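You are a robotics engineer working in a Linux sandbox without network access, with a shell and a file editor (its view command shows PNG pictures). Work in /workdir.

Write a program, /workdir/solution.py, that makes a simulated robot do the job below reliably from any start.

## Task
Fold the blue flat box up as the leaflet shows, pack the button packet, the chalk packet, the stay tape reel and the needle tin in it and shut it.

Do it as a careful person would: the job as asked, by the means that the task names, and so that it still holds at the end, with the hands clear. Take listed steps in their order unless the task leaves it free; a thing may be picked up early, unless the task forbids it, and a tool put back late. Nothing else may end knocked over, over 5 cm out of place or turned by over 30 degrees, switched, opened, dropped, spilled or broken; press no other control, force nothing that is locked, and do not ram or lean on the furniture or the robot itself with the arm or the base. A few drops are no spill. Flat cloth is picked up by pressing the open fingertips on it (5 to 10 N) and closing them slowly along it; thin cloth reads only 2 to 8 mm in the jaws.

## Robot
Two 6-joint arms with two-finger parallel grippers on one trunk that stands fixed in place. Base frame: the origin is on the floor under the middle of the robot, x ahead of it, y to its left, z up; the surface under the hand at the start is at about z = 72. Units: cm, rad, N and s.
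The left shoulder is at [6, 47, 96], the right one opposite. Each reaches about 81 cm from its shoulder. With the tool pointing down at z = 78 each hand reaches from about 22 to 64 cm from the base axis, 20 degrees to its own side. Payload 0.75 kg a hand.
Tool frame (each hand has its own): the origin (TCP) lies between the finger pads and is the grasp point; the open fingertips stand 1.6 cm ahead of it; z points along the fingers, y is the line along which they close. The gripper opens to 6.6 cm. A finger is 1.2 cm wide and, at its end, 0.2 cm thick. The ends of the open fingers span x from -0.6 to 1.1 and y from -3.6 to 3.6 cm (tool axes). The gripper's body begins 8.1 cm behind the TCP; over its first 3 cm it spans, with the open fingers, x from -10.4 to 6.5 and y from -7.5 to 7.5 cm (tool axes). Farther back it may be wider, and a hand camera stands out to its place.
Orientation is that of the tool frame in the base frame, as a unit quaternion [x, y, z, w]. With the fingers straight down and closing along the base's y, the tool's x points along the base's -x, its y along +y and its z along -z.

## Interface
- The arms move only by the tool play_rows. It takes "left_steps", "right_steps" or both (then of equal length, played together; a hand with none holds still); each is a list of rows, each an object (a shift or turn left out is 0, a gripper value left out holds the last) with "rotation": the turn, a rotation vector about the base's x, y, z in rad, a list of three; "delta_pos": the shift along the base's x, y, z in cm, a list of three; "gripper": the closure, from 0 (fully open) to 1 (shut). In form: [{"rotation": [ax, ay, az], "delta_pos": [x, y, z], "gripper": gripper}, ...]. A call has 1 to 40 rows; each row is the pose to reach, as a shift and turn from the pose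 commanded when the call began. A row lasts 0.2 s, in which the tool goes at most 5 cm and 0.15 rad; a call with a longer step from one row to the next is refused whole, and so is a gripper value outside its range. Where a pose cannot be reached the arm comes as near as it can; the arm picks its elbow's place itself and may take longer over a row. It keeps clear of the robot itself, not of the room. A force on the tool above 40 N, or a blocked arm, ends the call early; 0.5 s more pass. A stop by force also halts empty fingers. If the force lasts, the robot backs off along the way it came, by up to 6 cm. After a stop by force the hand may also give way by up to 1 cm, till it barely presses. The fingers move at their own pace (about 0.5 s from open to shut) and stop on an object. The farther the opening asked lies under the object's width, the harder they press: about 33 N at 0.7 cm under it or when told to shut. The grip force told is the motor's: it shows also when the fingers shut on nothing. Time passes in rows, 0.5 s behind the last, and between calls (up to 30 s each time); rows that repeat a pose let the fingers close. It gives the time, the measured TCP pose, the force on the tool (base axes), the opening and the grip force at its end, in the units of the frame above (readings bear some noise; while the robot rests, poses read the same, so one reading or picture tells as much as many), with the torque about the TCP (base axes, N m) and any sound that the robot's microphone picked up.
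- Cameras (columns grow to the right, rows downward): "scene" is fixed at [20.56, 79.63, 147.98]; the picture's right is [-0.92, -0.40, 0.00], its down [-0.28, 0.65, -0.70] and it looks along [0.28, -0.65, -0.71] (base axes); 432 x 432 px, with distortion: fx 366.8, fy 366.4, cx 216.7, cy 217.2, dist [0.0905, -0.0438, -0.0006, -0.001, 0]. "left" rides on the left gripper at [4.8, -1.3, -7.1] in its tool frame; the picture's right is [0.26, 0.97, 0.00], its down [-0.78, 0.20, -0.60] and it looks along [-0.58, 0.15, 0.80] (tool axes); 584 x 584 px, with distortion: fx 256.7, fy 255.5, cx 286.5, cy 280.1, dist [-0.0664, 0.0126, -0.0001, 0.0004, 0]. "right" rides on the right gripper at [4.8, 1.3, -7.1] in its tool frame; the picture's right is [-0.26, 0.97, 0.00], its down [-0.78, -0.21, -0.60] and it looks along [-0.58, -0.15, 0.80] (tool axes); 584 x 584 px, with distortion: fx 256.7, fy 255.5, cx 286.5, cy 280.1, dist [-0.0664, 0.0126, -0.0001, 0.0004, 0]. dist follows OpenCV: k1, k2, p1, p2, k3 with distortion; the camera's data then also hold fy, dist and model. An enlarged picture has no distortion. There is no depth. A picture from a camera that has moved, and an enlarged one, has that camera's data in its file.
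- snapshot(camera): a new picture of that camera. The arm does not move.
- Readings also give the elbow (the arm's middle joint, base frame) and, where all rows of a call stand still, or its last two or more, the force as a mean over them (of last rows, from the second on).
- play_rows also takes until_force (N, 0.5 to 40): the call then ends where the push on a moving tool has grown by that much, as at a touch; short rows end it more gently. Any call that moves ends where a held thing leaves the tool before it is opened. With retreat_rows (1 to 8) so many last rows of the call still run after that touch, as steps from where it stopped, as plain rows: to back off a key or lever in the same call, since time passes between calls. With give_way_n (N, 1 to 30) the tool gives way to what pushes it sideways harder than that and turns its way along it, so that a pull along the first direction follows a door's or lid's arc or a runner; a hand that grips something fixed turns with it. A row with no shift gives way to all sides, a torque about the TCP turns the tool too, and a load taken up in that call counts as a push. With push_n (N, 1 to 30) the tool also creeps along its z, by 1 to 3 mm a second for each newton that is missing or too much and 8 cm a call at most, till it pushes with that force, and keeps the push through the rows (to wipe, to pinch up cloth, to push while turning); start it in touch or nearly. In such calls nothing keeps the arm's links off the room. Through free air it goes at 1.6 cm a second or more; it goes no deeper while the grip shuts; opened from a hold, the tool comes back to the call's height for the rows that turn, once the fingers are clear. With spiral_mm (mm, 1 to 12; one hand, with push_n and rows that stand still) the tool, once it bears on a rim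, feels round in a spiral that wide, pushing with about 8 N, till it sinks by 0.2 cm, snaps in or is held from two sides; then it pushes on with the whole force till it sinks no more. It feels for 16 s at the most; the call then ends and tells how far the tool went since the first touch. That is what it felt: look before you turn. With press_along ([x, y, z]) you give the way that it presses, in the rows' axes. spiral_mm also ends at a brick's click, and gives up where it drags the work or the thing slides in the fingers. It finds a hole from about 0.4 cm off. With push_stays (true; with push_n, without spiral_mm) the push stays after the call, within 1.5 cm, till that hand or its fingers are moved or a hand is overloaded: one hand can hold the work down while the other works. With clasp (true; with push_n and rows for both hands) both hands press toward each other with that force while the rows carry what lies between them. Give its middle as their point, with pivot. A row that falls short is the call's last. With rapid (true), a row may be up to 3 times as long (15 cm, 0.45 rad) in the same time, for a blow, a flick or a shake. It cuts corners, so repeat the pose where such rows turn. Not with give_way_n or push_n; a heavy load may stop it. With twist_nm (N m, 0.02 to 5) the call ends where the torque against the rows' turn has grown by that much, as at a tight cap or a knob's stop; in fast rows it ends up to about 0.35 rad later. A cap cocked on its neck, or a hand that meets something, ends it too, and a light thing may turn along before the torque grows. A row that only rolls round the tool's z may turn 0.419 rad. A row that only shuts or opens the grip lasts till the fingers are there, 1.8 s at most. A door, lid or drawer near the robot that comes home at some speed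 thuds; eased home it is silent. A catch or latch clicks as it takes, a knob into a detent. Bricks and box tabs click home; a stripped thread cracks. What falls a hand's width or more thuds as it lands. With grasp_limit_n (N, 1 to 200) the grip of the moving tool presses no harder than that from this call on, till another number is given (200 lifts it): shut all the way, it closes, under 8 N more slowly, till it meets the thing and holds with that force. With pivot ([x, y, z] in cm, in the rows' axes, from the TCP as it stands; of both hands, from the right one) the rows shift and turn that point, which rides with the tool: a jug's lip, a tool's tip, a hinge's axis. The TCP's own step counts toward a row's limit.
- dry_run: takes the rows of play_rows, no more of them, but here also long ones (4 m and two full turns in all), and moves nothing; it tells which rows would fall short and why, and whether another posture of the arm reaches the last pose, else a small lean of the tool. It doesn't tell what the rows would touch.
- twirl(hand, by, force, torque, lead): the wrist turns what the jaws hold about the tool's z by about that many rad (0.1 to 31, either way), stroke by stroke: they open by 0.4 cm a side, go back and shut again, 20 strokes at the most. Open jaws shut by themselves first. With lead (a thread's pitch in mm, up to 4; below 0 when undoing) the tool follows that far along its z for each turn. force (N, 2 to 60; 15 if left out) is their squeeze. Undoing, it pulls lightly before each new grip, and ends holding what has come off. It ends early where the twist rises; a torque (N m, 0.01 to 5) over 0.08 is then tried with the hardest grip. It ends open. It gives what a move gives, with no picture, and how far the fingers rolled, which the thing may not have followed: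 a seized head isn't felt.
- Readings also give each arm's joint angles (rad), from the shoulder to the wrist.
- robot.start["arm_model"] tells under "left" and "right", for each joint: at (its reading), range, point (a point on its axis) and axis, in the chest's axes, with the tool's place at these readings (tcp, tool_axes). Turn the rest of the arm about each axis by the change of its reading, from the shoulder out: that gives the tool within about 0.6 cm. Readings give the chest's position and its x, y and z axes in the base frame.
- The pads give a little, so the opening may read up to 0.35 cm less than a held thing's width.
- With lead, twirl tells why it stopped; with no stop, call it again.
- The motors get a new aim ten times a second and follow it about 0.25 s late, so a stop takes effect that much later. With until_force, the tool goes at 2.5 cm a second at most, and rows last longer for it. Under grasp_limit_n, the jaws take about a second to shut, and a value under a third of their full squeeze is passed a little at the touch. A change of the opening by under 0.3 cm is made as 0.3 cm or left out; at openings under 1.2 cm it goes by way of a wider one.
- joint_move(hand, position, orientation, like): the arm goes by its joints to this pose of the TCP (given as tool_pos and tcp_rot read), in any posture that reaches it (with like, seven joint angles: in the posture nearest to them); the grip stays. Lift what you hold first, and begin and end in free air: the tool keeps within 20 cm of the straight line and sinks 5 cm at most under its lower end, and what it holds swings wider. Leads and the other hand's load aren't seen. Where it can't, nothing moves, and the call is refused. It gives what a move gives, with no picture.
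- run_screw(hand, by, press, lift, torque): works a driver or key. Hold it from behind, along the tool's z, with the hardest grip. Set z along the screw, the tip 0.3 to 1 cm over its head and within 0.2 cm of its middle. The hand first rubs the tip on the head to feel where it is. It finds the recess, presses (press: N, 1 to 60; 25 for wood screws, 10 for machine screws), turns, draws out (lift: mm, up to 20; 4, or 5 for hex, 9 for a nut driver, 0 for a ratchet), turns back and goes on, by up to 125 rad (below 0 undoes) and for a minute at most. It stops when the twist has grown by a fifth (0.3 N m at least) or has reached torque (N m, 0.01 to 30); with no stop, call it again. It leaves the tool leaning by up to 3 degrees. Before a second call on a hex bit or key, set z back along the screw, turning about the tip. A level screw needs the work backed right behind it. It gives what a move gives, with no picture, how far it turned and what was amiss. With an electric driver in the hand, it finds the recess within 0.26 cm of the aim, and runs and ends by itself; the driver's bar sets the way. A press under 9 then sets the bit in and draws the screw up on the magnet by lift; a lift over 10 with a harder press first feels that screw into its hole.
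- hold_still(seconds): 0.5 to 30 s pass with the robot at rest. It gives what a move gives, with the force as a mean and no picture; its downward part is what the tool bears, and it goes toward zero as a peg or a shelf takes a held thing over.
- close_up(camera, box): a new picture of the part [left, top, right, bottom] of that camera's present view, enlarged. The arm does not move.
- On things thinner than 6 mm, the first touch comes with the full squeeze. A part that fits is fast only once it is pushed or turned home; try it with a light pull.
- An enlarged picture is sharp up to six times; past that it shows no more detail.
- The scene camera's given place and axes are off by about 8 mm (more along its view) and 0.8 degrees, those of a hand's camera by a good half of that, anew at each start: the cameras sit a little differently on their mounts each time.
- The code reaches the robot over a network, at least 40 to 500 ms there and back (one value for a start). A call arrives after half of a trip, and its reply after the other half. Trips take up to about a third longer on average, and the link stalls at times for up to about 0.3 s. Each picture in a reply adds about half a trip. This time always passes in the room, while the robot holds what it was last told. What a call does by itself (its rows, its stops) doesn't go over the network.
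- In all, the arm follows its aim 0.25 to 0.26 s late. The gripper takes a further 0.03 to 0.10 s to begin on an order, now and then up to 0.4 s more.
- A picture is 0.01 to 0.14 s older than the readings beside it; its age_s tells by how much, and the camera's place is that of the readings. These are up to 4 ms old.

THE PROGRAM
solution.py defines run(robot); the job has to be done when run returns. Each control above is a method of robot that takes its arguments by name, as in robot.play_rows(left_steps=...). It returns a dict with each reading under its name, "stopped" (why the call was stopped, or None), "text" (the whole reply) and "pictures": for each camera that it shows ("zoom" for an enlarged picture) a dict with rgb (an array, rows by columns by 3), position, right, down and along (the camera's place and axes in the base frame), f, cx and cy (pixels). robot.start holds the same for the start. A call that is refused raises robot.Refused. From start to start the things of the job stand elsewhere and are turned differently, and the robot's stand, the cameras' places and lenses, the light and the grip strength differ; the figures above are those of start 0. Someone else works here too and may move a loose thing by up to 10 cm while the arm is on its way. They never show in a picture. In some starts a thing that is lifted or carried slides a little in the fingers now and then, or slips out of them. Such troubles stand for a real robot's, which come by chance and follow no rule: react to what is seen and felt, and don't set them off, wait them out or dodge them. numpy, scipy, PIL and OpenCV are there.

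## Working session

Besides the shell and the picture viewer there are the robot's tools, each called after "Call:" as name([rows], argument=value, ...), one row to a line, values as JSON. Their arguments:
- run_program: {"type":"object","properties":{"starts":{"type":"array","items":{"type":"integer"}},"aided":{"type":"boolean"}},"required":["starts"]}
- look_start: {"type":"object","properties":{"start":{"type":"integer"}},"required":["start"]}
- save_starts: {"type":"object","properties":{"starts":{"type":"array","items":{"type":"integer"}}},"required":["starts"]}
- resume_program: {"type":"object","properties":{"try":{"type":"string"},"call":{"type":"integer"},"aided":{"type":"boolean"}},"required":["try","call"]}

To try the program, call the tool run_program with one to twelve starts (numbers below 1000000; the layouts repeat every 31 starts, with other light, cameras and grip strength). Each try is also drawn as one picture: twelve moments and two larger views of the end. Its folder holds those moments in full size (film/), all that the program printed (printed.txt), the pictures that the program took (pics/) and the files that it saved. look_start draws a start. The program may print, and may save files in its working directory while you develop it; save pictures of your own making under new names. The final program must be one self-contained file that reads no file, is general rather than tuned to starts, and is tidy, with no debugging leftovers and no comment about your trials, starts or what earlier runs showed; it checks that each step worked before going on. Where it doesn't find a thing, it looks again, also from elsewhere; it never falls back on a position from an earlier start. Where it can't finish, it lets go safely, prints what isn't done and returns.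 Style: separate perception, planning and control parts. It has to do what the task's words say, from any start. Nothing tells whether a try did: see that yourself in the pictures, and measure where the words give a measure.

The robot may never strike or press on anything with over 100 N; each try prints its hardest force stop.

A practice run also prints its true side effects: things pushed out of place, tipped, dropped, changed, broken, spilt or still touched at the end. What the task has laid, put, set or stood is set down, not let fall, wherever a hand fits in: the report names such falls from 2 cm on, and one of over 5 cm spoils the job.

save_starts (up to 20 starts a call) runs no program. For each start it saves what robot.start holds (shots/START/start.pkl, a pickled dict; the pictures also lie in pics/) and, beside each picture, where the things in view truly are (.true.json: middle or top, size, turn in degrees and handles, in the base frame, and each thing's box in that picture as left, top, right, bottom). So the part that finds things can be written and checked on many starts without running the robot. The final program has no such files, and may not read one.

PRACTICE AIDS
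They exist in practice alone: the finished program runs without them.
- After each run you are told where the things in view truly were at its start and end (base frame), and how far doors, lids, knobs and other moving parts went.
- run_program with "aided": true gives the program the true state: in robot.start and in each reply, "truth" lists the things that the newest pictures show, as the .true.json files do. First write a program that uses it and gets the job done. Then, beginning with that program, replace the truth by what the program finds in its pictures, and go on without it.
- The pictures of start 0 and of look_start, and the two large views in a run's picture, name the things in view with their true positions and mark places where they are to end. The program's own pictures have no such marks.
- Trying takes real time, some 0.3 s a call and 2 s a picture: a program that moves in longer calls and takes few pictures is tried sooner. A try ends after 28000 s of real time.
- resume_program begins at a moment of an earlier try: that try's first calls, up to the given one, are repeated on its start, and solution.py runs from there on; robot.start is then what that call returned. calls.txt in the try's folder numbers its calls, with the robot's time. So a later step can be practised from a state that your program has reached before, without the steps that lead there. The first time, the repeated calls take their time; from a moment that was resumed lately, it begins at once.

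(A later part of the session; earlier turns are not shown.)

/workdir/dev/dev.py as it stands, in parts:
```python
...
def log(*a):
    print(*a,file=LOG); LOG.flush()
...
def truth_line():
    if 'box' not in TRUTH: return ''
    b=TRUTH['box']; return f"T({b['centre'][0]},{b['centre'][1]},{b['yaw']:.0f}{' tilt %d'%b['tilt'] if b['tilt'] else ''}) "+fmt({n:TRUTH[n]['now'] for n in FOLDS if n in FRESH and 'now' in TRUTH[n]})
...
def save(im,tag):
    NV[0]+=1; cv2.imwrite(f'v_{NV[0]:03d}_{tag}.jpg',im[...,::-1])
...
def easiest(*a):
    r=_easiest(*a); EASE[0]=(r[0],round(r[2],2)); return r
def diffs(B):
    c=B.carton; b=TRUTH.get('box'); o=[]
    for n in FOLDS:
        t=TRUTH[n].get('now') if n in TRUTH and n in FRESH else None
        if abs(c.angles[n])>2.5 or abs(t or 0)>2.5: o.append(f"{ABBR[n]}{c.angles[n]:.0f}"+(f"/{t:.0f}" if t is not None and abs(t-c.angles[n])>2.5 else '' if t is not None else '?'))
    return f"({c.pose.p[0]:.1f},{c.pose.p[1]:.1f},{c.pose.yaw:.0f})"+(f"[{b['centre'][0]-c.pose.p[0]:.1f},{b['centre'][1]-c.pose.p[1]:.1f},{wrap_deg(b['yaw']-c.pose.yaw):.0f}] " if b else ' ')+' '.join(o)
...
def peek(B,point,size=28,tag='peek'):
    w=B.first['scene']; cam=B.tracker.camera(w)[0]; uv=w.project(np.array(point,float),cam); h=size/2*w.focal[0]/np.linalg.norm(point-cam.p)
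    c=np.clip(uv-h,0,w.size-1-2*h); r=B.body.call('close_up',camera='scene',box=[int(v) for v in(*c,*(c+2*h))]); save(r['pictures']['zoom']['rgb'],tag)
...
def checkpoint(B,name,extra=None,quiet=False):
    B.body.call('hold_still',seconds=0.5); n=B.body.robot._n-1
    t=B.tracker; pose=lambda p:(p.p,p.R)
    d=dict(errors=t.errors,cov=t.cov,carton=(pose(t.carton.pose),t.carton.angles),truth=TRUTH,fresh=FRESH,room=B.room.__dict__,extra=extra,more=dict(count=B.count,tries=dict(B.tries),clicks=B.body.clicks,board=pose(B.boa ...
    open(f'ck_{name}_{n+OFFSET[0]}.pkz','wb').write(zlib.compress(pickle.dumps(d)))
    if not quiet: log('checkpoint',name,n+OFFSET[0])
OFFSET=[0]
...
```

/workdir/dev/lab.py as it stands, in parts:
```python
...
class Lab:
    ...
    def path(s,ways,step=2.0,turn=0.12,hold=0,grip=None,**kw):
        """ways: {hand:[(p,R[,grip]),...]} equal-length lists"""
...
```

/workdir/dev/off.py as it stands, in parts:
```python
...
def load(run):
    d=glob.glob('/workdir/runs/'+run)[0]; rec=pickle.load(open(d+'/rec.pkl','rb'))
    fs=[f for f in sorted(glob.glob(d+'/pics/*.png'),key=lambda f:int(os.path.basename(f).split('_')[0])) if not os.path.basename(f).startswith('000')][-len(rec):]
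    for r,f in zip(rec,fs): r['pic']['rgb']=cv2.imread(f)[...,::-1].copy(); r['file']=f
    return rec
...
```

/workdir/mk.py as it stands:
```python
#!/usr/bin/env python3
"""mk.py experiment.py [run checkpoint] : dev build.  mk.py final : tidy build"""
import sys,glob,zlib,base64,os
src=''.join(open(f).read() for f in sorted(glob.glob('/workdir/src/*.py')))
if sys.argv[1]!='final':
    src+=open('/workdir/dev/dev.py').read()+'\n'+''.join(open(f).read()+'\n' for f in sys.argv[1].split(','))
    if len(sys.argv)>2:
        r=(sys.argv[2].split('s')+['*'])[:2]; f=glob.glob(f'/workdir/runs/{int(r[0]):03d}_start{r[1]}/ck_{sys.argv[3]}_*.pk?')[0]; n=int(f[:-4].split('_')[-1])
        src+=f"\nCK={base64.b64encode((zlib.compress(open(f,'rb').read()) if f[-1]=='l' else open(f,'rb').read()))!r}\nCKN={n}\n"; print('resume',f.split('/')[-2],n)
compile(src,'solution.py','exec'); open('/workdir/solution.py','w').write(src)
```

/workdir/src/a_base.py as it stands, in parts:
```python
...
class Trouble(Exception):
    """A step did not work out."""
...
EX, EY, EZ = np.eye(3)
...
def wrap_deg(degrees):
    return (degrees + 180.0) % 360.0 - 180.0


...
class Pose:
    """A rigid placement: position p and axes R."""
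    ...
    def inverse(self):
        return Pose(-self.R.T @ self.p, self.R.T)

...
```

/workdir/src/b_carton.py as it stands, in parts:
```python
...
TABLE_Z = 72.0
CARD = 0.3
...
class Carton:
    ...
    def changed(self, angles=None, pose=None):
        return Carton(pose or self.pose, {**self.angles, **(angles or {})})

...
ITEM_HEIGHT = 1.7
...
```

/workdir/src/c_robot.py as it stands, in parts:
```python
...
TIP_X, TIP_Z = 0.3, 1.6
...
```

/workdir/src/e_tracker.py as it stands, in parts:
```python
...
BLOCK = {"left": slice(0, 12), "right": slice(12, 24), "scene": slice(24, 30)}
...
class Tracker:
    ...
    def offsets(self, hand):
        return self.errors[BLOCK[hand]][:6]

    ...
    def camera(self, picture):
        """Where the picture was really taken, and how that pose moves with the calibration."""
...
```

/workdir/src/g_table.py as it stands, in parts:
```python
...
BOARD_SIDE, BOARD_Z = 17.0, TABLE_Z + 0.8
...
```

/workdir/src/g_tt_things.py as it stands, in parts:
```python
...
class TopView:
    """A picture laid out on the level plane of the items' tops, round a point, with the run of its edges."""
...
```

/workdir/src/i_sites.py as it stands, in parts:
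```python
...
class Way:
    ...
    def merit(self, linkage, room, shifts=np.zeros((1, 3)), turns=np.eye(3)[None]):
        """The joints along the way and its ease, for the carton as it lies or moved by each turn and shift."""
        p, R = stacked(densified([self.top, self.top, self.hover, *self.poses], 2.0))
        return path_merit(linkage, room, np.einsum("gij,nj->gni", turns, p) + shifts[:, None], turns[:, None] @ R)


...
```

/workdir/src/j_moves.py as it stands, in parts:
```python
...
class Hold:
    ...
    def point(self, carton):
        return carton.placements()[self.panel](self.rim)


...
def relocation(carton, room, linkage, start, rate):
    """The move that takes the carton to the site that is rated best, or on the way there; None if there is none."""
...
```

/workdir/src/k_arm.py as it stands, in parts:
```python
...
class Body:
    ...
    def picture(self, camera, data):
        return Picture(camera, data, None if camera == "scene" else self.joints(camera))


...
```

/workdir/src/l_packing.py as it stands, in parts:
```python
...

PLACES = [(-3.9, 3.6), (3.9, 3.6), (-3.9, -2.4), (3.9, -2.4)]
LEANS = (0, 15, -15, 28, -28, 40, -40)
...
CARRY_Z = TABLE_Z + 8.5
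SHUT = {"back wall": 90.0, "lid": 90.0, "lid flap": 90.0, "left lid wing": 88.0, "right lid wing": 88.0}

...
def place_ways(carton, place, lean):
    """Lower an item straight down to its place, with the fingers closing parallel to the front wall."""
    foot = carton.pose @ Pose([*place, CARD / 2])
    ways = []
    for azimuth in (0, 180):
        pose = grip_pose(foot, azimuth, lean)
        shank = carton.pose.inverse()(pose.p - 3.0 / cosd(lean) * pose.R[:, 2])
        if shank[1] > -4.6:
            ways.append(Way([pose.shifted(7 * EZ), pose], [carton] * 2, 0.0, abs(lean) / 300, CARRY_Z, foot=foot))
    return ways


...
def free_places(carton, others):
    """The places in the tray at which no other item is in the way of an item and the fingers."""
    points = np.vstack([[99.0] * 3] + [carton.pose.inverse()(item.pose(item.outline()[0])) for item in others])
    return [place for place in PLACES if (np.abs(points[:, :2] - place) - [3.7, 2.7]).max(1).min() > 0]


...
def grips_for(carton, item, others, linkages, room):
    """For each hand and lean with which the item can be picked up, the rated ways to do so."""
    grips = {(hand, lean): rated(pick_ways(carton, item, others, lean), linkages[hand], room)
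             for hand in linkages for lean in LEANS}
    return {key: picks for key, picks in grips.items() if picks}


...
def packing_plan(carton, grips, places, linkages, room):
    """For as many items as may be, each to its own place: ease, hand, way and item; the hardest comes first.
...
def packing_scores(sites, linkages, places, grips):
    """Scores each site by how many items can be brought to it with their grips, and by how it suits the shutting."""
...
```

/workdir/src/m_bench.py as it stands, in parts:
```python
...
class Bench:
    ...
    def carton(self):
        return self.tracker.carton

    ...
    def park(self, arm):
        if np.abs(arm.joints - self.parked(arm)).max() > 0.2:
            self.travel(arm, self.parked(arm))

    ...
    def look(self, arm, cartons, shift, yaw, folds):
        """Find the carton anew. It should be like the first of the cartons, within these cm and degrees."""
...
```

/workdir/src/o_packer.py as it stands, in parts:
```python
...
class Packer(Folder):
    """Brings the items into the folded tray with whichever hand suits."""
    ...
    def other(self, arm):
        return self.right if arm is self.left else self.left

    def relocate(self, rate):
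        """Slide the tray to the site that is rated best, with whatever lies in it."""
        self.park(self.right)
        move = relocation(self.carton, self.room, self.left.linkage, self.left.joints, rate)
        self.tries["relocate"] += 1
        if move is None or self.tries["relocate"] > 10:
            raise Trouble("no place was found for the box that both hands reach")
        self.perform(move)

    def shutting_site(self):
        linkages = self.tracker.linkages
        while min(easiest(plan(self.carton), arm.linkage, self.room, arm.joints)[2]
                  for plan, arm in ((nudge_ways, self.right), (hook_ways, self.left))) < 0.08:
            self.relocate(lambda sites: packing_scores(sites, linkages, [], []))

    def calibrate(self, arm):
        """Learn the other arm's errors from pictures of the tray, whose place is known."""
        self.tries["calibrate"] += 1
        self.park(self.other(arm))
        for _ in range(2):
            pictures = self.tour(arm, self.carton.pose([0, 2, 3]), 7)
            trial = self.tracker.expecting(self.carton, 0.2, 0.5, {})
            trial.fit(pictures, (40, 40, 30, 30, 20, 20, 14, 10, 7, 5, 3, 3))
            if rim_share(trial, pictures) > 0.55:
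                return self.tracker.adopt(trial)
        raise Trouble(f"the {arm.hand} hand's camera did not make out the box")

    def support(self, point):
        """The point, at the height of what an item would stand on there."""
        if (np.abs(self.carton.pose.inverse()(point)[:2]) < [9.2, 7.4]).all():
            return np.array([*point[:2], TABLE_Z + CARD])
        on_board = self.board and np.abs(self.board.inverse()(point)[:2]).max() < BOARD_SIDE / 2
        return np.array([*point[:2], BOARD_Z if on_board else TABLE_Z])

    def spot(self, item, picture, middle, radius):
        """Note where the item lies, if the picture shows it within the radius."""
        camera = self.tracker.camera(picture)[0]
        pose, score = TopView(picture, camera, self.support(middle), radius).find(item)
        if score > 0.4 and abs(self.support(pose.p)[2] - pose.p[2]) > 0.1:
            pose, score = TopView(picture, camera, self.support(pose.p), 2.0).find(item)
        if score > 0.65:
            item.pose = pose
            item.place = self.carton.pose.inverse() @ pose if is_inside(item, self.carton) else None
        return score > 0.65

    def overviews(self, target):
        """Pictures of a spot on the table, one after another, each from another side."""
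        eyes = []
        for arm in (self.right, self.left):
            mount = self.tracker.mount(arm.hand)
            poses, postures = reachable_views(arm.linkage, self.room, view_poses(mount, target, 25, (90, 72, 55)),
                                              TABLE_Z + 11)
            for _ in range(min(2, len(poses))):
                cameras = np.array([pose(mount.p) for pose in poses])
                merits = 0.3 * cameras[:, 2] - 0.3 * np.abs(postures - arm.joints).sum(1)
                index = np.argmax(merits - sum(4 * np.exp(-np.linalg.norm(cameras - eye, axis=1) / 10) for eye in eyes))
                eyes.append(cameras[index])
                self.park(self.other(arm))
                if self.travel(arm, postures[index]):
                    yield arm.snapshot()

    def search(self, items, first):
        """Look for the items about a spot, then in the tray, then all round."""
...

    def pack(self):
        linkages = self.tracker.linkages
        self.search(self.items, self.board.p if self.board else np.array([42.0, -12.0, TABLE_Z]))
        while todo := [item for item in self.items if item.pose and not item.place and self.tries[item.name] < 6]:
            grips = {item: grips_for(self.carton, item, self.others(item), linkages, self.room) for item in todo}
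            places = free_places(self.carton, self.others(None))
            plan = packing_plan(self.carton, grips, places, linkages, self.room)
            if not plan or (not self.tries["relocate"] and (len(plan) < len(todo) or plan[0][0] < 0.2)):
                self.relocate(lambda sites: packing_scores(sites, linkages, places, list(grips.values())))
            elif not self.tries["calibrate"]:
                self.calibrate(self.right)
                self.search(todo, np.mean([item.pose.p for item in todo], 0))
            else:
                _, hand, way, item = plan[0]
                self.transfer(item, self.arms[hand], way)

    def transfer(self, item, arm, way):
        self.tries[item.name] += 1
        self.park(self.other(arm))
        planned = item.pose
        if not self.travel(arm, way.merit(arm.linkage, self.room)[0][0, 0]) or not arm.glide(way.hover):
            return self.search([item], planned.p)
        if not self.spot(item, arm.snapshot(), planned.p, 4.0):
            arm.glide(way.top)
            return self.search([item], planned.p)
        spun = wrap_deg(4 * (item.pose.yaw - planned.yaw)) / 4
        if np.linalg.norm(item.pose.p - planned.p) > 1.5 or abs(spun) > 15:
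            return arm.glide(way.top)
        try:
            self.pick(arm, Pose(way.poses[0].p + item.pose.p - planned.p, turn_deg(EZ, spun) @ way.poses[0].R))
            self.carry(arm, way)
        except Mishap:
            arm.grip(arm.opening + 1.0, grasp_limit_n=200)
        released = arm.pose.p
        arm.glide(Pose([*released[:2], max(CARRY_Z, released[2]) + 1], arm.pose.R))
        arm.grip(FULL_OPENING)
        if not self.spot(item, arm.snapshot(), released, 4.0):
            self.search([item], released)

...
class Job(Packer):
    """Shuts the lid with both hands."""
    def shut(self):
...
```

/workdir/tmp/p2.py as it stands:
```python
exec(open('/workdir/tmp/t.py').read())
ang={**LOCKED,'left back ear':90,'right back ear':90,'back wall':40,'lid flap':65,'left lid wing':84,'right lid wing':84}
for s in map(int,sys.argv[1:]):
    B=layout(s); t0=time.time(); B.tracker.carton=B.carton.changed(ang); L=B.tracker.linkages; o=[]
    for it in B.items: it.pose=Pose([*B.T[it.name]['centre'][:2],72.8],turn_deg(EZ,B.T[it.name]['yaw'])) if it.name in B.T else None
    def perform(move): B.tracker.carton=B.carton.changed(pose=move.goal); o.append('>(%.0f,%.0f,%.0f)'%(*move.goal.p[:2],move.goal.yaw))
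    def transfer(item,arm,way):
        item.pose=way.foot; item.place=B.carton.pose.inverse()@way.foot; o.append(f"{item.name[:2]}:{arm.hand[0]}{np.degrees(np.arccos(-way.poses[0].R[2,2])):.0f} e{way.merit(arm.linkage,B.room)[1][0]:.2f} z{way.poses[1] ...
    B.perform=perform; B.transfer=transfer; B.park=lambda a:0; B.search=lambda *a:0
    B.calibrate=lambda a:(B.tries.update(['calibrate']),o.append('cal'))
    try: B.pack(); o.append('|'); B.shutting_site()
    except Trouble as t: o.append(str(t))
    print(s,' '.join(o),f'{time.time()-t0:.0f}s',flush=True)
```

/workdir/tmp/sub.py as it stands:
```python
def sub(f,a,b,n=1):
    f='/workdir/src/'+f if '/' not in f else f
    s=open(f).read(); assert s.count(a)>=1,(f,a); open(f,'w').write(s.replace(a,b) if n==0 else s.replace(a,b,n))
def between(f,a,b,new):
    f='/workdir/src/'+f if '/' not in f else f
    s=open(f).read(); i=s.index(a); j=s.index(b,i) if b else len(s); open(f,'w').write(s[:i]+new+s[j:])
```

```bash
cd /workdir; python3 - <<'EOF'
exec(open('/workdir/tmp/sub.py').read())
sub('l_packing.py','PLACES = [(-3.9, 3.6), (3.9, 3.6), (-3.9, -2.4), (3.9, -2.4)]','PLACES = [(x, y, CARD / 2) for y in (3.6, -2.2) for x in (-3.9, 3.9)]')
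sub('l_packing.py','Pose([*place, CARD / 2])','Pose(place)')
sub('l_packing.py','(np.abs(points[:, :2] - place) - [3.7, 2.7]).max(1).min() > 0]','(np.abs(points - place)[:, :2] - [3.7, 2.6]).max(1).min() > 0]')
between('o_packer.py','    def pack(self):','    def transfer(','''    def next_transfer(self, todo):
        """The ease, hand, way and item of the next transfer; None if the tray has been moved instead.

        An item that reaches no free place wherever the tray stands is laid on top of another.
        """
        linkages, others = self.tracker.linkages, self.others(None)
        grips = {item: grips_for(self.carton, item, self.others(item), linkages, self.room) for item in todo}
        tops = [tuple(item.place.p + ITEM_HEIGHT * EZ) for item in others if item.place and item.place.p[2] < 1]
        for places in filter(None, (free_places(self.carton, others), tops)):
            plan = packing_plan(self.carton, grips, places, linkages, self.room)
            if not plan or (not self.tries["relocate"] and (len(plan) < len(todo) or plan[0][0] < 0.2)):
                if self.relocate(lambda sites: packing_scores(sites, linkages, places, list(grips.values()))):
                    return None
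            if plan:
                return plan[0]
        raise Trouble(f"the {todo[0].name} cannot be brought to the box")

    def pack(self):
        self.search(self.items, self.board.p if self.board else np.array([42.0, -12.0, TABLE_Z]))
        while todo := [item for item in self.items if item.pose and not item.place and self.tries[item.name] < 6]:
            if transfer := self.next_transfer(todo):
                _, hand, way, item = transfer
                if hand == "right" and not self.tries["calibrate"]:
                    self.calibrate(self.right)
                    self.search(todo, np.mean([item.pose.p for item in todo], 0))
                else:
                    self.transfer(item, self.arms[hand], way)

''')
between('o_packer.py','    def relocate(','    def calibrate(','''    def relocate(self, rate):
        """Slide the tray, with whatever lies in it, to the site that is rated best; False if there is none."""
        self.tries["relocate"] += 1
        move = self.tries["relocate"] < 10 and relocation(self.carton, self.room, self.left.linkage, self.left.joints, rate)
        if move:
            self.park(self.right)
            self.perform(move)
        return bool(move)

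    def shutting_site(self):
        while min(easiest(plan(self.carton), arm.linkage, self.room, arm.joints)[2]
                  for plan, arm in ((nudge_ways, self.right), (hook_ways, self.left))) < 0.08:
            if not self.relocate(lambda sites: packing_scores(sites, self.tracker.linkages, [], [])):
                raise Trouble("no place was found for the box that both hands reach")

''')
sub('o_packer.py','''        for arm in (self.right, self.left):
            mount''','''        for arm in (self.left, self.right) if target[1] > 0 else (self.right, self.left):
            mount''')
sub('o_packer.py','planned.p, 4.0)','planned.p, 6.0)')
sub('o_packer.py','''    def support(self, point):
        """The point, at the height of what an item would stand on there."""
        if (np.abs(self.carton.pose.inverse()(point)[:2]) < [9.2, 7.4]).all():
            return np.array([*point[:2], TABLE_Z + CARD])
        on_board = self.board and np.abs(self.board.inverse()(point)[:2]).max() < BOARD_SIDE / 2
        return np.array([*point[:2], BOARD_Z if on_board else TABLE_Z])
''','''    def support(self, point, item=None):
        """The point, at the height of what the item would stand on there."""
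        height = TABLE_Z
        if (np.abs(self.carton.pose.inverse()(point)[:2]) < [9.2, 7.4]).all():
            below = [other for other in self.others(item) if np.linalg.norm((other.pose.p - point)[:2]) < 2.0]
            height = TABLE_Z + CARD + ITEM_HEIGHT * len(below)
        elif self.board and np.abs(self.board.inverse()(point)[:2]).max() < BOARD_SIDE / 2:
            height = BOARD_Z
        return np.array([*point[:2], height])
''')
sub('o_packer.py','''self.support(middle), radius).find(item)
        if score > 0.4 and abs(self.support(pose.p)[2] - pose.p[2]) > 0.1:
            pose, score = TopView(picture, camera, self.support(pose.p), 2.0).find(item)''','''self.support(middle, item), radius).find(item)
        if score > 0.4 and abs(self.support(pose.p, item)[2] - pose.p[2]) > 0.1:
            pose, score = TopView(picture, camera, self.support(pose.p, item), 2.0).find(item)''')
sub('/workdir/tmp/p2.py',"item.pose=way.foot;","item.pose=way.foot; o.append('TOP'*int(way.foot.p[2]>73));")
EOF
cat > dev/pk.py <<'EOF'
ITEMS=('button packet','needle tin','chalk packet','stay tape reel')
def item_truth(n):
    t=TRUTH.get(n); return f"T({t['centre'][0]},{t['centre'][1]},{t['centre'][2]} y{t['yaw']:.0f} t{t['tilt']}){'' if n in FRESH else '?'}" if t else ''
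_find=TopView.find; SC=[0]
def find(V,item):
    r=_find(V,item); SC[0]=r[1]; return r
TopView.find=find
_spot=Packer.spot; SAVED=[None]
def spot(B,item,picture,middle,radius):
    r=_spot(B,item,picture,middle,radius); t=TRUTH.get(item.name)
    log(f"  #{B.body.robot._n-1+OFFSET[0]} spot {item.name[:6]} {picture.camera[0]} r{radius:.0f} {SC[0]:.2f}",(f"at {item.pose.p.round(1)} err {(item.pose.p+[0,0,.85]-t['centre']).round(1) if t else ''} {'' if item.is_round or not t else round(wrap_deg(2*(item.pose.yaw-t['yaw']))/2)} {'IN %s'%item.place.p.round(1) if item.place else ''}" if r else 'NO '+item_truth(item.name)))
    if SAVED[0] is not picture and (PICS or not r or SC[0]<.8): SAVED[0]=picture; save(picture.rgb,'spot_'+item.name[:4])
    return r
Packer.spot=spot; PICS=False
_transfer=Packer.transfer
def transfer(B,item,arm,way):
    checkpoint(B,f't{B.count:02d}',quiet=True); B.count+=1; NOTE[:]=[]
    log(f"t{B.count-1:02d} #{B.body.robot._n-1+OFFSET[0]} {item.name} {arm.hand} lean {np.degrees(np.arccos(-way.poses[0].R[2,2])):.0f} e{way.merit(arm.linkage,B.room)[1][0]:.2f} to {B.carton.pose.inverse()(way.foot.p).round(1)}")
    try: _transfer(B,item,arm,way)
    finally: log('   ',' '.join(NOTE),item_truth(item.name),diffs(B))
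Packer.transfer=transfer
_cal=Packer.calibrate
def calibrate(B,arm):
    _cal(B,arm); log(f"#{B.body.robot._n-1+OFFSET[0]} calibrated",np.degrees(B.tracker.offsets(arm.hand)).round(1),B.tracker.errors[BLOCK[arm.hand]][6:9].round(2),'sd',np.degrees(np.sqrt(np.diag(B.tracker.cov)[BLOCK[arm.hand]][:6])).round(2),diffs(B))
Packer.calibrate=calibrate
def mark(B,tag):
    o=[]
    for arm in (B.left,B.right):
        P=B.carton.pose.inverse()@arm.pose; o.append(f"{arm.hand[0]} {P([TIP_X,0,TIP_Z]).round(1)} F{(B.carton.pose.R.T@arm.force).round()}")
    peek(B,B.carton.pose([0,0,5]),30,tag); log(f"#{B.body.robot._n-1+OFFSET[0]} {tag}",*o,truth_line().replace('LS=90 ','').replace('RS=90 ',''))
Job.mark=mark
EOF
cat > dev/x.py <<'EOF'
def experiment(B):
    global PICS,VERB
    PICS=True
    try: B.pack()
    except Trouble as t: log('TROUBLE',t)
    except Exception: log(traceback.format_exc())
    B.shutting_site()
    if not B.tries['calibrate']: B.calibrate(B.right)
    B.park(B.right); B.park(B.left)
    checkpoint(B,'packed')
    B.shut()
    B.look(B.left,[B.carton.changed(SHUT)],1.5,8,{'lid':15,'back wall':8,'lid flap':10}); log(diffs(B)); log(TRUTH)
EOF
python3 tmp/p2.py 9 13; ./mk.py dev/pk.py,dev/x.py 57 folded; tail -5 runs/057_start13/calls.txt | cut -c1-150; ls runs/057_start13 | grep -v ck_m | head
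```

```text
9 >(33,14,-20) cal  st:r28 e0.22 z8  bu:r28 e0.27 z8  ne:l28 e0.62 z8 TOP ch:r28 e0.14 z8 | 37s
13 >(32,10,-3) cal  ne:r28 e0.23 z8  ch:r28 e0.41 z8  bu:r28 e0.65 z8  st:l28 e0.64 z8 | 30s
resume 057_start13 787
780 1531.3 s play_rows
781 1534.2 s play_rows
782 1534.4 s close_up
783 1534.7 s close_up
784 1544.9 s hold_still
calls.pkl
calls.txt
ck_folded_787.pkz
film
film.png
log.txt
pics
printed.txt
solution.py
```

```bash
cd /workdir; tail -12 runs/057_start13/calls.txt | cut -c1-150; wc -l runs/057_start13/calls.txt; head -3 runs/057_start13/calls.txt; tail -8 runs/057_start13/log.txt | cut -c1-250; grep -n hold_still runs/057_start13/calls.txt | tail -12; ls runs/057_start13/ck*
```

```text
773 1494.9 s play_rows
774 1496.2 s play_rows
775 1497.5 s play_rows
776 1498.8 s play_rows
777 1524.5 s hold_still
778 1528.4 s play_rows
779 1530.0 s play_rows
780 1531.3 s play_rows
781 1534.2 s play_rows
782 1534.4 s close_up
783 1534.7 s close_up
784 1544.9 s hold_still
784 runs/057_start13/calls.txt
1 2.0 s joint_move
2 4.0 s joint_move
3 4.2 s snapshot
  #779 l play/lead tip [ 0.1   9.61 14.4 ] el -4 F [ 1. -2. 33.] M [0.1 0.  0.3] w 0.85 | BW=92
  #781 l play/lead tip [-0.96 -6.75  1.71] el 86 F [ 4. 13. 27.] M [ 0.1 -0.2 -0. ] w 0.85 | BW=42
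  #782 l pinch/perfo tip [-0.77 -6.29  0.03] el 86 F [ 1.  2. 12.] M [ 0.2 -0.2  0. ] w 3.0 | BW=40
  #783 l glide/leave tip [-0.47 -5.42  2.3 ] el 83 F [-1. -1. -3.] M [-0.   0.1 -0. ] w 2.92 | BW=40
  #784 l glide/leave tip [-0.65 -7.35 19.07] el 85 F [-0.  2. -3.] M [-0.1  0.  -0. ] w 6.59 | BW=41
m33 #765 pinch BW e(1, 0.4) v2:0.87 (49.8,45.7,107)[0.2,-0.5,-1] FW90 WT90 IW90 BW40 FLAP63? LS90 LFE90 LBE89/93 LLW85? RS90 RFE90 RBE88 RLW84?
checkpoint folded 787
end #363 clock 1544.9 real 881
661:661 1267.1 s hold_still
680:680 1297.1 s hold_still
690:690 1311.3 s hold_still
705:705 1338.2 s hold_still
715:715 1352.4 s hold_still
725:725 1396.6 s hold_still
734:734 1412.2 s hold_still
741:741 1420.7 s hold_still
755:755 1463.9 s hold_still
762:762 1480.0 s hold_still
777:777 1524.5 s hold_still
784:784 1544.9 s hold_still
runs/057_start13/ck_folded_787.pkz
runs/057_start13/ck_m17_425.pkz
runs/057_start13/ck_m18_447.pkz
runs/057_start13/ck_m19_477.pkz
runs/057_start13/ck_m20_502.pkz
runs/057_start13/ck_m21_521.pkz
runs/057_start13/ck_m22_546.pkz
runs/057_start13/ck_m23_571.pkz
runs/057_start13/ck_m24_590.pkz
runs/057_start13/ck_m25_601.pkz
runs/057_start13/ck_m26_618.pkz
runs/057_start13/ck_m27_641.pkz
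runs/057_start13/ck_m28_664.pkz
runs/057_start13/ck_m29_693.pkz
runs/057_start13/ck_m30_718.pkz
runs/057_start13/ck_m31_737.pkz
runs/057_start13/ck_m32_744.pkz
runs/057_start13/ck_m33_765.pkz
```

```bash
cd /workdir; python3 - <<'EOF'
s=open('mk.py').read()
s=s.replace("        src+=f\"\\nCK=","        n=max(int(l.split()[0]) for l in open(os.path.dirname(f)+'/calls.txt') if 'hold_still' in l and int(l.split()[0])<=n)\n        src+=f\"\\nCK=")
open('mk.py','w').write(s)
EOF
./mk.py dev/pk.py,dev/x.py 57 folded
```

```text
resume 057_start13 784
```

Call:
resume_program(try="057_start13", call=784, aided=true)

```text
start 13: the program ran to its end; ended at 1932 s after 110 calls; force stops 1, the hardest at 46 N; side effects: none; picture: runs/058_start13/film.png
truly, at the start (base frame, cm): blue flat box middle [32.7, 22.6, 72.1], turned -115.0 degrees; button packet middle [42.3, -9.8, 73.6], turned 154.0 degrees; blue flat box inside top [32.9, 22.6, 72.3], turned -115.0 degrees; chalk packet middle [30.8, -13.8, 73.6], turned 154.0 degrees; stay tape reel middle [34.6, -6.1, 73.6], turned 154.0 degrees; needle tin middle [38.5, -17.6, 73.6], turned 154.0 degrees; blue flat box back wall middle [41.6, 18.5, 72.1], turned to -0.0 degrees (shut 90.0, open 0.0); blue flat box right side middle [27.8, 12.2, 72.1], turned to 0.0 degrees (shut 90.0, open 0.0); blue flat box right back ear middle [36.6, 8.1, 72.1], turned to 0.0 degrees (shut 90.0, open 0.0); blue flat box left side middle [37.6, 33.0, 72.1], turned to 0.0 degrees (shut 90.0, open 0.0); blue flat box left back ear middle [46.4, 28.9, 72.1], turned to 0.0 degrees (shut 90.0, open 0.0); blue flat box lid middle [49.9, 14.5, 72.1], turned to 0.0 degrees (shut 90.0, open 0.0); blue flat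 box front wall middle [23.9, 26.8, 72.1], turned to -0.0 degrees (shut 90.0, open 0.0); trimmings board middle [36.6, -11.8, 72.4], turned 154.0 degrees; blue flat box wall top middle [21.4, 27.9, 72.1], turned to -0.0 degrees (shut 90.0, open 0.0); blue flat box right lid wing middle [45.8, 4.9, 72.1], turned to 0.0 degrees (shut 90.0, open 0.0)
truly, at the end (base frame, cm): blue flat box middle [44.5, 43.9, 72.2], turned 107.0 degrees; button packet middle [42.2, -9.5, 73.6], turned 155.0 degrees; blue flat box inside top [44.3, 43.8, 72.3], turned 107.0 degrees; chalk packet middle [30.8, -13.6, 73.6], turned 155.0 degrees; stay tape reel middle [34.6, -6.6, 73.6], turned 153.0 degrees; needle tin middle [38.5, -17.3, 73.6], turned 155.0 degrees; blue flat box wall top middle [51.2, 46.0, 76.9], turned to 89.7 degrees (shut 90.0, open 0.0); blue flat box inner wall middle [50.9, 45.9, 74.5], turned to 89.4 degrees (shut 90.0, open 0.0); blue flat box front wall middle [51.6, 46.1, 74.5], turned to 89.4 degrees (shut 90.0, open 0.0); blue flat box left side middle [47.2, 35.1, 74.5], turned to 89.2 degrees (shut 90.0, open 0.0); blue flat box right side middle [41.7, 52.6, 74.5], turned to 89.2 degrees (shut 90.0, open 0.0); blue flat box left back ear middle [39.7, 35.5, 74.5], turned to 90.5 degrees (shut 90.0, open 0.0); blue flat box right back ear middle [35.6, 47.9, 74.5], turned to 87.2 degrees (shut 90.0, open 0.0); blue flat box back wall middle [35.1, 40.9, 72.2], turned to -0.0 degrees (shut 90.0, open 0.0); blue flat box lid middle [26.3, 38.1, 72.2], turned to -0.0 degrees (shut 90.0, open 0.0); blue flat box left lid wing middle [28.7, 29.5, 73.9], turned to 82.4 degrees (shut 90.0, open 0.0)
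truly, parts that move: blue flat box back wall turns from 90 (shut) to 0 (open) degrees: -0 at the start, -1.3 to 0.4 on the way, -0 at the end; blue flat box right side turns from 90 (shut) to 0 (open) degrees: 0 at the start, 0 to 89.3 on the way, 89.2 at the end; blue flat box right back ear turns from 90 (shut) to 0 (open) degrees: 0 at the start, 0 to 87.4 on the way, 87.2 at the end; blue flat box left side turns from 90 (shut) to 0 (open) degrees: 0 at the start, 0 to 89.3 on the way, 89.2 at the end; blue flat box left back ear turns from 90 (shut) to 0 (open) degrees: 0 at the start, 0 to 90.7 on the way, 90.5 at the end; blue flat box lid turns from 90 (shut) to 0 (open) degrees: 0 at the start, -0.6 to 0.6 on the way, -0 at the end; blue flat box front wall turns from 90 (shut) to 0 (open) degrees: -0 at the start, -0 to 89.6 on the way, 89.4 at the end; blue flat box wall top turns from 90 (shut) to 0 (open) degrees: -0 at the start, -0 to 90.8 on the way, 89.7 at the end
```

```bash
cd /workdir; ./sheet.py v_ -s 300 -c 4 | cut -c1-260; diff <(head -784 runs/058_start13/calls.txt) runs/057_start13/calls.txt | head -10
```

```text
  #787 spot button r r15 0.99 at [41.8 -9.5 72.8] err [-0.5  0.3  0. ] -2 
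  #787 spot needle r r15 0.98 at [ 37.8 -16.8  72.8] err [-0.7  0.8  0. ]  
  #787 spot chalk  r r15 0.58 NO T(30.8,-13.8,73.6 y154 t0)
  #787 spot stay t r r15 0.95 at [34.2 -5.3 72.8] err [-0.4  0.8  0. ]  
  #789 spot chalk  r r15 0.92 at [ 29.9 -13.3  72.8] err [-0.9  0.5  0. ] -1 
   unsure 2 0.44 {}
   unsure 3 0.44 {}
   unsure 4 0.44 {}
   unsure 5 0.45 {}
m34 #791 pinch >(32,10,-5) e(1, 0.85) MOVED v5:0.45 (43.0,44.8,96)[1.5,-0.9,11] FW90 WT90 IW90 BW40/-0 FLAP63? LS90 LFE90? LBE89 LLW85? RS90 RFE90 RBE88 RLW84?
t35 #799 stay tape reel left lean 28 e0.63 to [ 3.9 -2.2  0.2]
  #802 spot stay t l r6 0.95 at [34.8 -5.8 72.8] err [0.2 0.3 0. ]  
   unsure 2 0.39 {}
   unsure 3 0.40 {}
   unsure 4 0.40 {}
   unsure 5 0.34 {}
    e(1, 0.85) MOVED T(34.6,-6.6,73.6 y153 t0) (41.7,44.1,93)[2.8,-0.2,14] FW90? WT90? IW90? BW40? FLAP64? LS90? LFE90? LBE89? LLW85 RS90? RFE90? RBE88? RLW84?
TROUBLE the box was lost from sight
   unsure 2 0.44 {}
   unsure 3 0.43 {}
   unsure 4 0.45 {}
   unsure 5 0.45 {}
m36 #831 pinch >(38,16,-3) e(0, 0.93) MOVED v5:0.45 (41.6,44.8,91)[2.9,-0.9,16] FW90 WT90 IW90 BW40/-0 FLAP64? LS90 LFE90? LBE89 LLW84 RS90 RFE90? RBE88 RLW84?
   unsure 2 0.43 {}
   unsure 3 0.45 {}
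   unsure 4 0.41 {}
   unsure 5 0.43 {}
m37 #839 pinch >(38,14,3) e(0, 0.77) MOVED v5:0.43 (41.8,44.2,93)[2.7,-0.3,14] FW90 WT90 IW90 BW39/-0 FLAP65? LS90 LFE90? LBE89 LLW84 RS90 RFE90? RBE88 RLW85?
   unsure 2 0.42 {}
   unsure 3 0.42 {}
   unsure 4 0.43 {}
   unsure 5 0.43 {}
m38 #847 pinch >(38,16,-3) e(0, 0.93) MOVED v5:0.43 (41.8,44.4,94)[2.7,-0.5,13] FW90 WT90 IW90 BW39/-0 FLAP65? LS90 LFE90? LBE89 LLW84 RS90 RFE90? RBE88 RLW85?
   unsure 2 0.45 {}
   unsure 3 0.43 {}
   unsure 4 0.43 {}
   unsure 5 0.44 {}
m39 #855 pinch >(36,14,6) e(0, 0.84) MOVED v5:0.44 (41.6,44.8,91)[2.9,-0.9,16] FW90 WT90 IW90 BW39/-0 FLAP65? LS90 LFE90? LBE89 LLW84 RS90 RFE90? RBE88 RLW85?
   unsure 2 0.44 {}
   unsure 3 0.43 {}
   unsure 4 0.43 {}
   unsure 5 0.44 {}
m40 #863 pinch >(38,14,3) e(0, 0.76) MOVED v5:0.44 (41.6,44.7,91)[2.9,-0.8,16] FW90 WT90 IW90 BW39/-0 FLAP65? LS90 LFE90? LBE89 LLW84 RS90 RFE90? RBE88 RLW85?
   unsure 2 0.44 {}
   unsure 3 0.37 {}
   unsure 4 0.38 {}
   unsure 5 0.42 {}
m41 #871 pinch >(36,18,-5) e(0, 1.0) MOVED v5:0.42 (41.8,44.3,94)[2.7,-0.4,13] FW90 WT90 IW90 BW39/-0 FLAP65? LS90 LFE90? LBE89 LLW84 RS90 RFE90? RBE88 RLW85?
   unsure 2 0.46 {}
   unsure 3 0.46 {}
   unsure 4 0.46 {}
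   unsure 5 0.47 {}
m42 #879 pinch >(38,16,-2) e(0, 0.93) MOVED v5:0.47 (41.8,44.4,94)[2.7,-0.5,13] FW90 WT90 IW90 BW39/-0 FLAP65? LS90 LFE90? LBE89 LLW84 RS90 RFE90? RBE88 RLW85?
   unsure 2 0.45 {}
   unsure 3 0.43 {}
   unsure 4 0.42 {}
   unsure 5 0.43 {}
m43 #887 pinch >(38,16,-2) e(0, 0.93) MOVED v5:0.43 (41.6,44.8,91)[2.9,-0.9,16] FW90 WT90 IW90 BW39/-0 FLAP65? LS90 LFE90? LBE89 LLW84 RS90 RFE90? RBE88 RLW85?
TROUBLE no place was found for the box that both hands reach
end #110 clock 1924.1 real 567

/workdir/runs/058_start13 53
593,784c593,784
< 593 1155.6 s joint_move
< 594 1157.4 s joint_move
< 595 1157.6 s snapshot
< 596 1159.8 s joint_move
< 597 1160.1 s snapshot
< 598 1173.0 s hold_still
< 599 1175.4 s joint_move
< 600 1175.6 s snapshot
< 601 1177.3 s play_rows
```

View /workdir/tmp/s.png

```text
read_image /workdir/tmp/s.png failed: ret.returncode=1, ret.stderr=b'convert: the picture is 1200x4200 pixels; each side may be at most 4096\n'
```

```bash
cd /workdir; paste <(sed -n '585,606p' runs/058_start13/calls.txt) <(sed -n '585,606p' runs/057_start13/calls.txt); grep -n REFUSED runs/057_start13/log.txt | cut -c1-250; paste <(sed -n '776,790p' runs/058_start13/calls.txt) <(sed -n '776,784p' runs/057_start13/calls.txt); sed -n '1,16p' runs/057_start13/log.txt | cut -c1-200
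```

```text
585 1132.7 s play_rows	585 1132.7 s play_rows
586 1134.8 s joint_move	586 1134.8 s joint_move
587 1134.9 s snapshot	587 1134.9 s snapshot
588 1136.9 s joint_move	588 1136.9 s joint_move
589 1137.2 s snapshot	589 1137.2 s snapshot
590 1151.6 s hold_still	590 1151.6 s hold_still
591 1153.9 s joint_move	591 1153.9 s joint_move
592 1154.1 s snapshot	592 1154.1 s snapshot
593 1155.6 s joint_move	593 1156.2 s joint_move
594 1157.4 s joint_move	594 1158.1 s joint_move
595 1157.6 s snapshot	595 1158.5 s snapshot
596 1159.8 s joint_move	596 1160.7 s joint_move
597 1160.1 s snapshot	597 1161.0 s snapshot
598 1173.0 s hold_still	598 1173.9 s hold_still
599 1175.4 s joint_move	599 1176.3 s joint_move
600 1175.6 s snapshot	600 1176.5 s snapshot
601 1177.3 s play_rows	601 1178.2 s play_rows
602 1178.5 s play_rows	602 1179.4 s play_rows
603 1180.2 s play_rows	603 1181.0 s play_rows
604 1181.5 s play_rows	604 1182.4 s play_rows
605 1182.6 s play_rows	605 1183.5 s play_rows
606 1186.3 s play_rows	606 1187.2 s play_rows
11:   REFUSED joint_move was refused: it found no way there; nothing moved {'position': array([20.05, 45.31, 87.6 ]), 'like': array([-0.09, -0.81,  0.  ,  2.88,  0.2 ,  0.82, -0.24])} [-0.234, 0.045, 0.0, 2.492, 0.047, 0.614, -0.068]
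12:   REFUSED joint_move was refused: it found no way there; nothing moved {'position': array([20.05, 45.31, 87.6 ]), 'like': array([-0.09, -0.81,  0.  ,  2.88,  0.2 ,  0.82, -0.24])} [-0.169, -0.571, 0.0, 2.683, 0.12, 0.721, -0.145]
13:   REFUSED joint_move was refused: it found no way there; nothing moved {'position': array([20.05, 45.31, 87.6 ]), 'like': array([-0.09, -0.81,  0.  ,  2.88,  0.2 ,  0.82, -0.24])} [-0.222, -0.438, 0.0, 2.084, 0.049, 1.503, -0.225]
776 1491.8 s play_rows	776 1498.8 s play_rows
777 1517.5 s hold_still	777 1524.5 s hold_still
778 1521.4 s play_rows	778 1528.4 s play_rows
779 1522.4 s play_rows	779 1530.0 s play_rows
780 1523.7 s play_rows	780 1531.3 s play_rows
781 1526.7 s play_rows	781 1534.2 s play_rows
782 1526.8 s close_up	782 1534.4 s close_up
783 1527.2 s close_up	783 1534.7 s close_up
784 1537.4 s hold_still	784 1544.9 s hold_still
785 1539.7 s joint_move	
786 1541.9 s joint_move	
787 1542.1 s snapshot	
788 1545.0 s joint_move	
789 1545.3 s snapshot	
790 1575.6 s joint_move	
m17 #425 pry LLW e(0, 0.91) v2:0.91 (32.2,42.8,-167)[0.2,-0.3,-0] FW90? WT90 IW90? LS90 LFE90 LBE91 LLW4 RS90? RFE90? RBE87
   ! 468 play_rows stopped in row 2 (left hand): the held thing left the tool; the commanded pose is now the measured one []
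m18 #447 pry LLW e(0, 0.92) v2:0.91 (31.7,42.9,-167)[0.3,-0.4,-0] FW90 WT90 IW90 LS90 LFE90 LBE91 LLW27 RS90? RFE90 RBE88
   ! 493 play_rows stopped in row 2 (left hand): the held thing left the tool; the commanded pose is now the measured one []
m19 #477 pry LLW e(0, 0.98) v2:0.92 (31.5,43.0,-169)[0.2,-0.4,-0] FW90 WT90 IW90 LS90 LFE90 LBE91 LLW59 RS90? RFE90 RBE88
m20 #502 pinch LLW e(3, 0.79) v2:0.89 (31.1,42.8,-169)[0.2,-0.4,-0] FW90 WT90 IW90 LS90 LFE90 LBE91 LLW83 RS90? RFE90 RBE88
m21 #521 pry FLAP e(1, 0.87) v2:0.87 (30.7,43.6,-169)[0.3,-0.4,-0] FW90? WT90 IW90? FLAP14 LS90 LFE90? LBE89 LLW82 RS90 RFE90? RBE88
   ! 562 play_rows stopped in row 2 (left hand): the held thing left the tool; the commanded pose is now the measured one []
m22 #546 pry FLAP e(1, 0.9) v2:0.92 (30.4,45.4,-171)[0.4,-0.3,-0] FW90 WT90 IW90 FLAP35? LS90 LFE90 LBE91 LLW84 RS90? RFE90? RBE87
m23 #571 pinch FLAP e(2, 0.58) v2:0.86 (30.2,45.6,-171)[0.3,-0.3,-0] FW90? WT90 IW90? FLAP65 LS90 LFE90 LBE90 LLW83 RS90? RFE90? RBE87
   REFUSED joint_move was refused: it found no way there; nothing moved {'position': array([20.05, 45.31, 87.6 ]), 'like': array([-0.09, -0.81,  0.  ,  2.88,  0.2 ,  0.82, -0.24])} [-0.234, 0.045, 0.0
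   REFUSED joint_move was refused: it found no way there; nothing moved {'position': array([20.05, 45.31, 87.6 ]), 'like': array([-0.09, -0.81,  0.  ,  2.88,  0.2 ,  0.82, -0.24])} [-0.169, -0.571, 0.
   REFUSED joint_move was refused: it found no way there; nothing moved {'position': array([20.05, 45.31, 87.6 ]), 'like': array([-0.09, -0.81,  0.  ,  2.88,  0.2 ,  0.82, -0.24])} [-0.222, -0.438, 0.
m24 #590 pinch >(51,46,109) e(1, 0.78) MOVED v2:0.83 (30.2,45.8,-170)[0.3,-0.5,-1] FW90 WT90 IW90 FLAP65? LS90 LFE90 LBE90 LLW83? RS90 RFE90 RBE87
m25 #601 pinch >(51,46,110) e(1, 0.78) v2:0.85 (50.9,45.3,109)[0.1,-0.3,-0] FW90 WT90 IW90 FLAP65? LS90 LFE90 LBE90 LLW84? RS90 RFE90 RBE87
m26 #618 pry RLW e(0, 0.8) glance 0.15 v2:0.85 (50.6,45.6,109)[0.4,-0.5,-0] FW90 WT90 IW90 FLAP66? LS90? LFE90? LBE91? LLW83? RS90 RFE90 RBE88
```

```bash
cd /workdir; ls runs/057_start13/pics | wc -l; ls runs/057_start13/pics | head -20; python3 - <<'EOF'
import pickle,collections
C=pickle.load(open('runs/057_start13/calls.pkl','rb')); print(collections.Counter(c[0] for c in C)); print([c for c in C if c[0]=='play_rows'][3][2]['text'])
EOF
```

```text
102
477_left.json
477_left.png
495_left.json
495_left.png
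497_left.json
497_left.png
500_left.json
500_left.png
526_left.json
526_left.png
528_left.json
528_left.png
531_left.json
531_left.png
551_left.json
551_left.png
553_left.json
553_left.png
556_left.json
556_left.png
Counter({'play_rows': 234, 'joint_move': 48, 'snapshot': 47, 'hold_still': 27, 'close_up': 4})
clock: 830.3
left_tool_pos: [47.63, 24.65, 73.87]
left_tcp_rot: [0.602, 0.798, -0.033, -0.005]
left_wrist_force: [4.9, 3.1, 16.9]
left_wrist_torque: [-0.09, 0.42, -0.07]
left_grip_width: 5.11
left_grip_force: 0.1
left_joint angles: [0.466, 0.764, 0.0, 1.522, 0.082, 0.878, -0.881]
left_elbow: [28.41, 35.7, 113.5]
right_tool_pos: [27.87, -41.99, 103.61]
right_tcp_rot: [-0.001, 1.0, -0.002, -0.005]
right_wrist_force: [0.2, -0.9, -0.5]
right_wrist_torque: [0.0, 0.03, 0.0]
right_grip_width: 6.59
right_grip_force: 0.2
right_joint angles: [0.225, -0.436, 0.0, 2.077, 0.0, 1.511, 0.223]
right_elbow: [-1.1, -48.6, 125.7]
left joints allow a turn about the tool's z of: [2.094, -3.84]
chest position: [-0.01, -0.01, 96.0]
chest axes: [[1.0, 0.0, 0.0002], [0.0, 1.0, 0.0001], [-0.0002, -0.0001, 1.0]]
```

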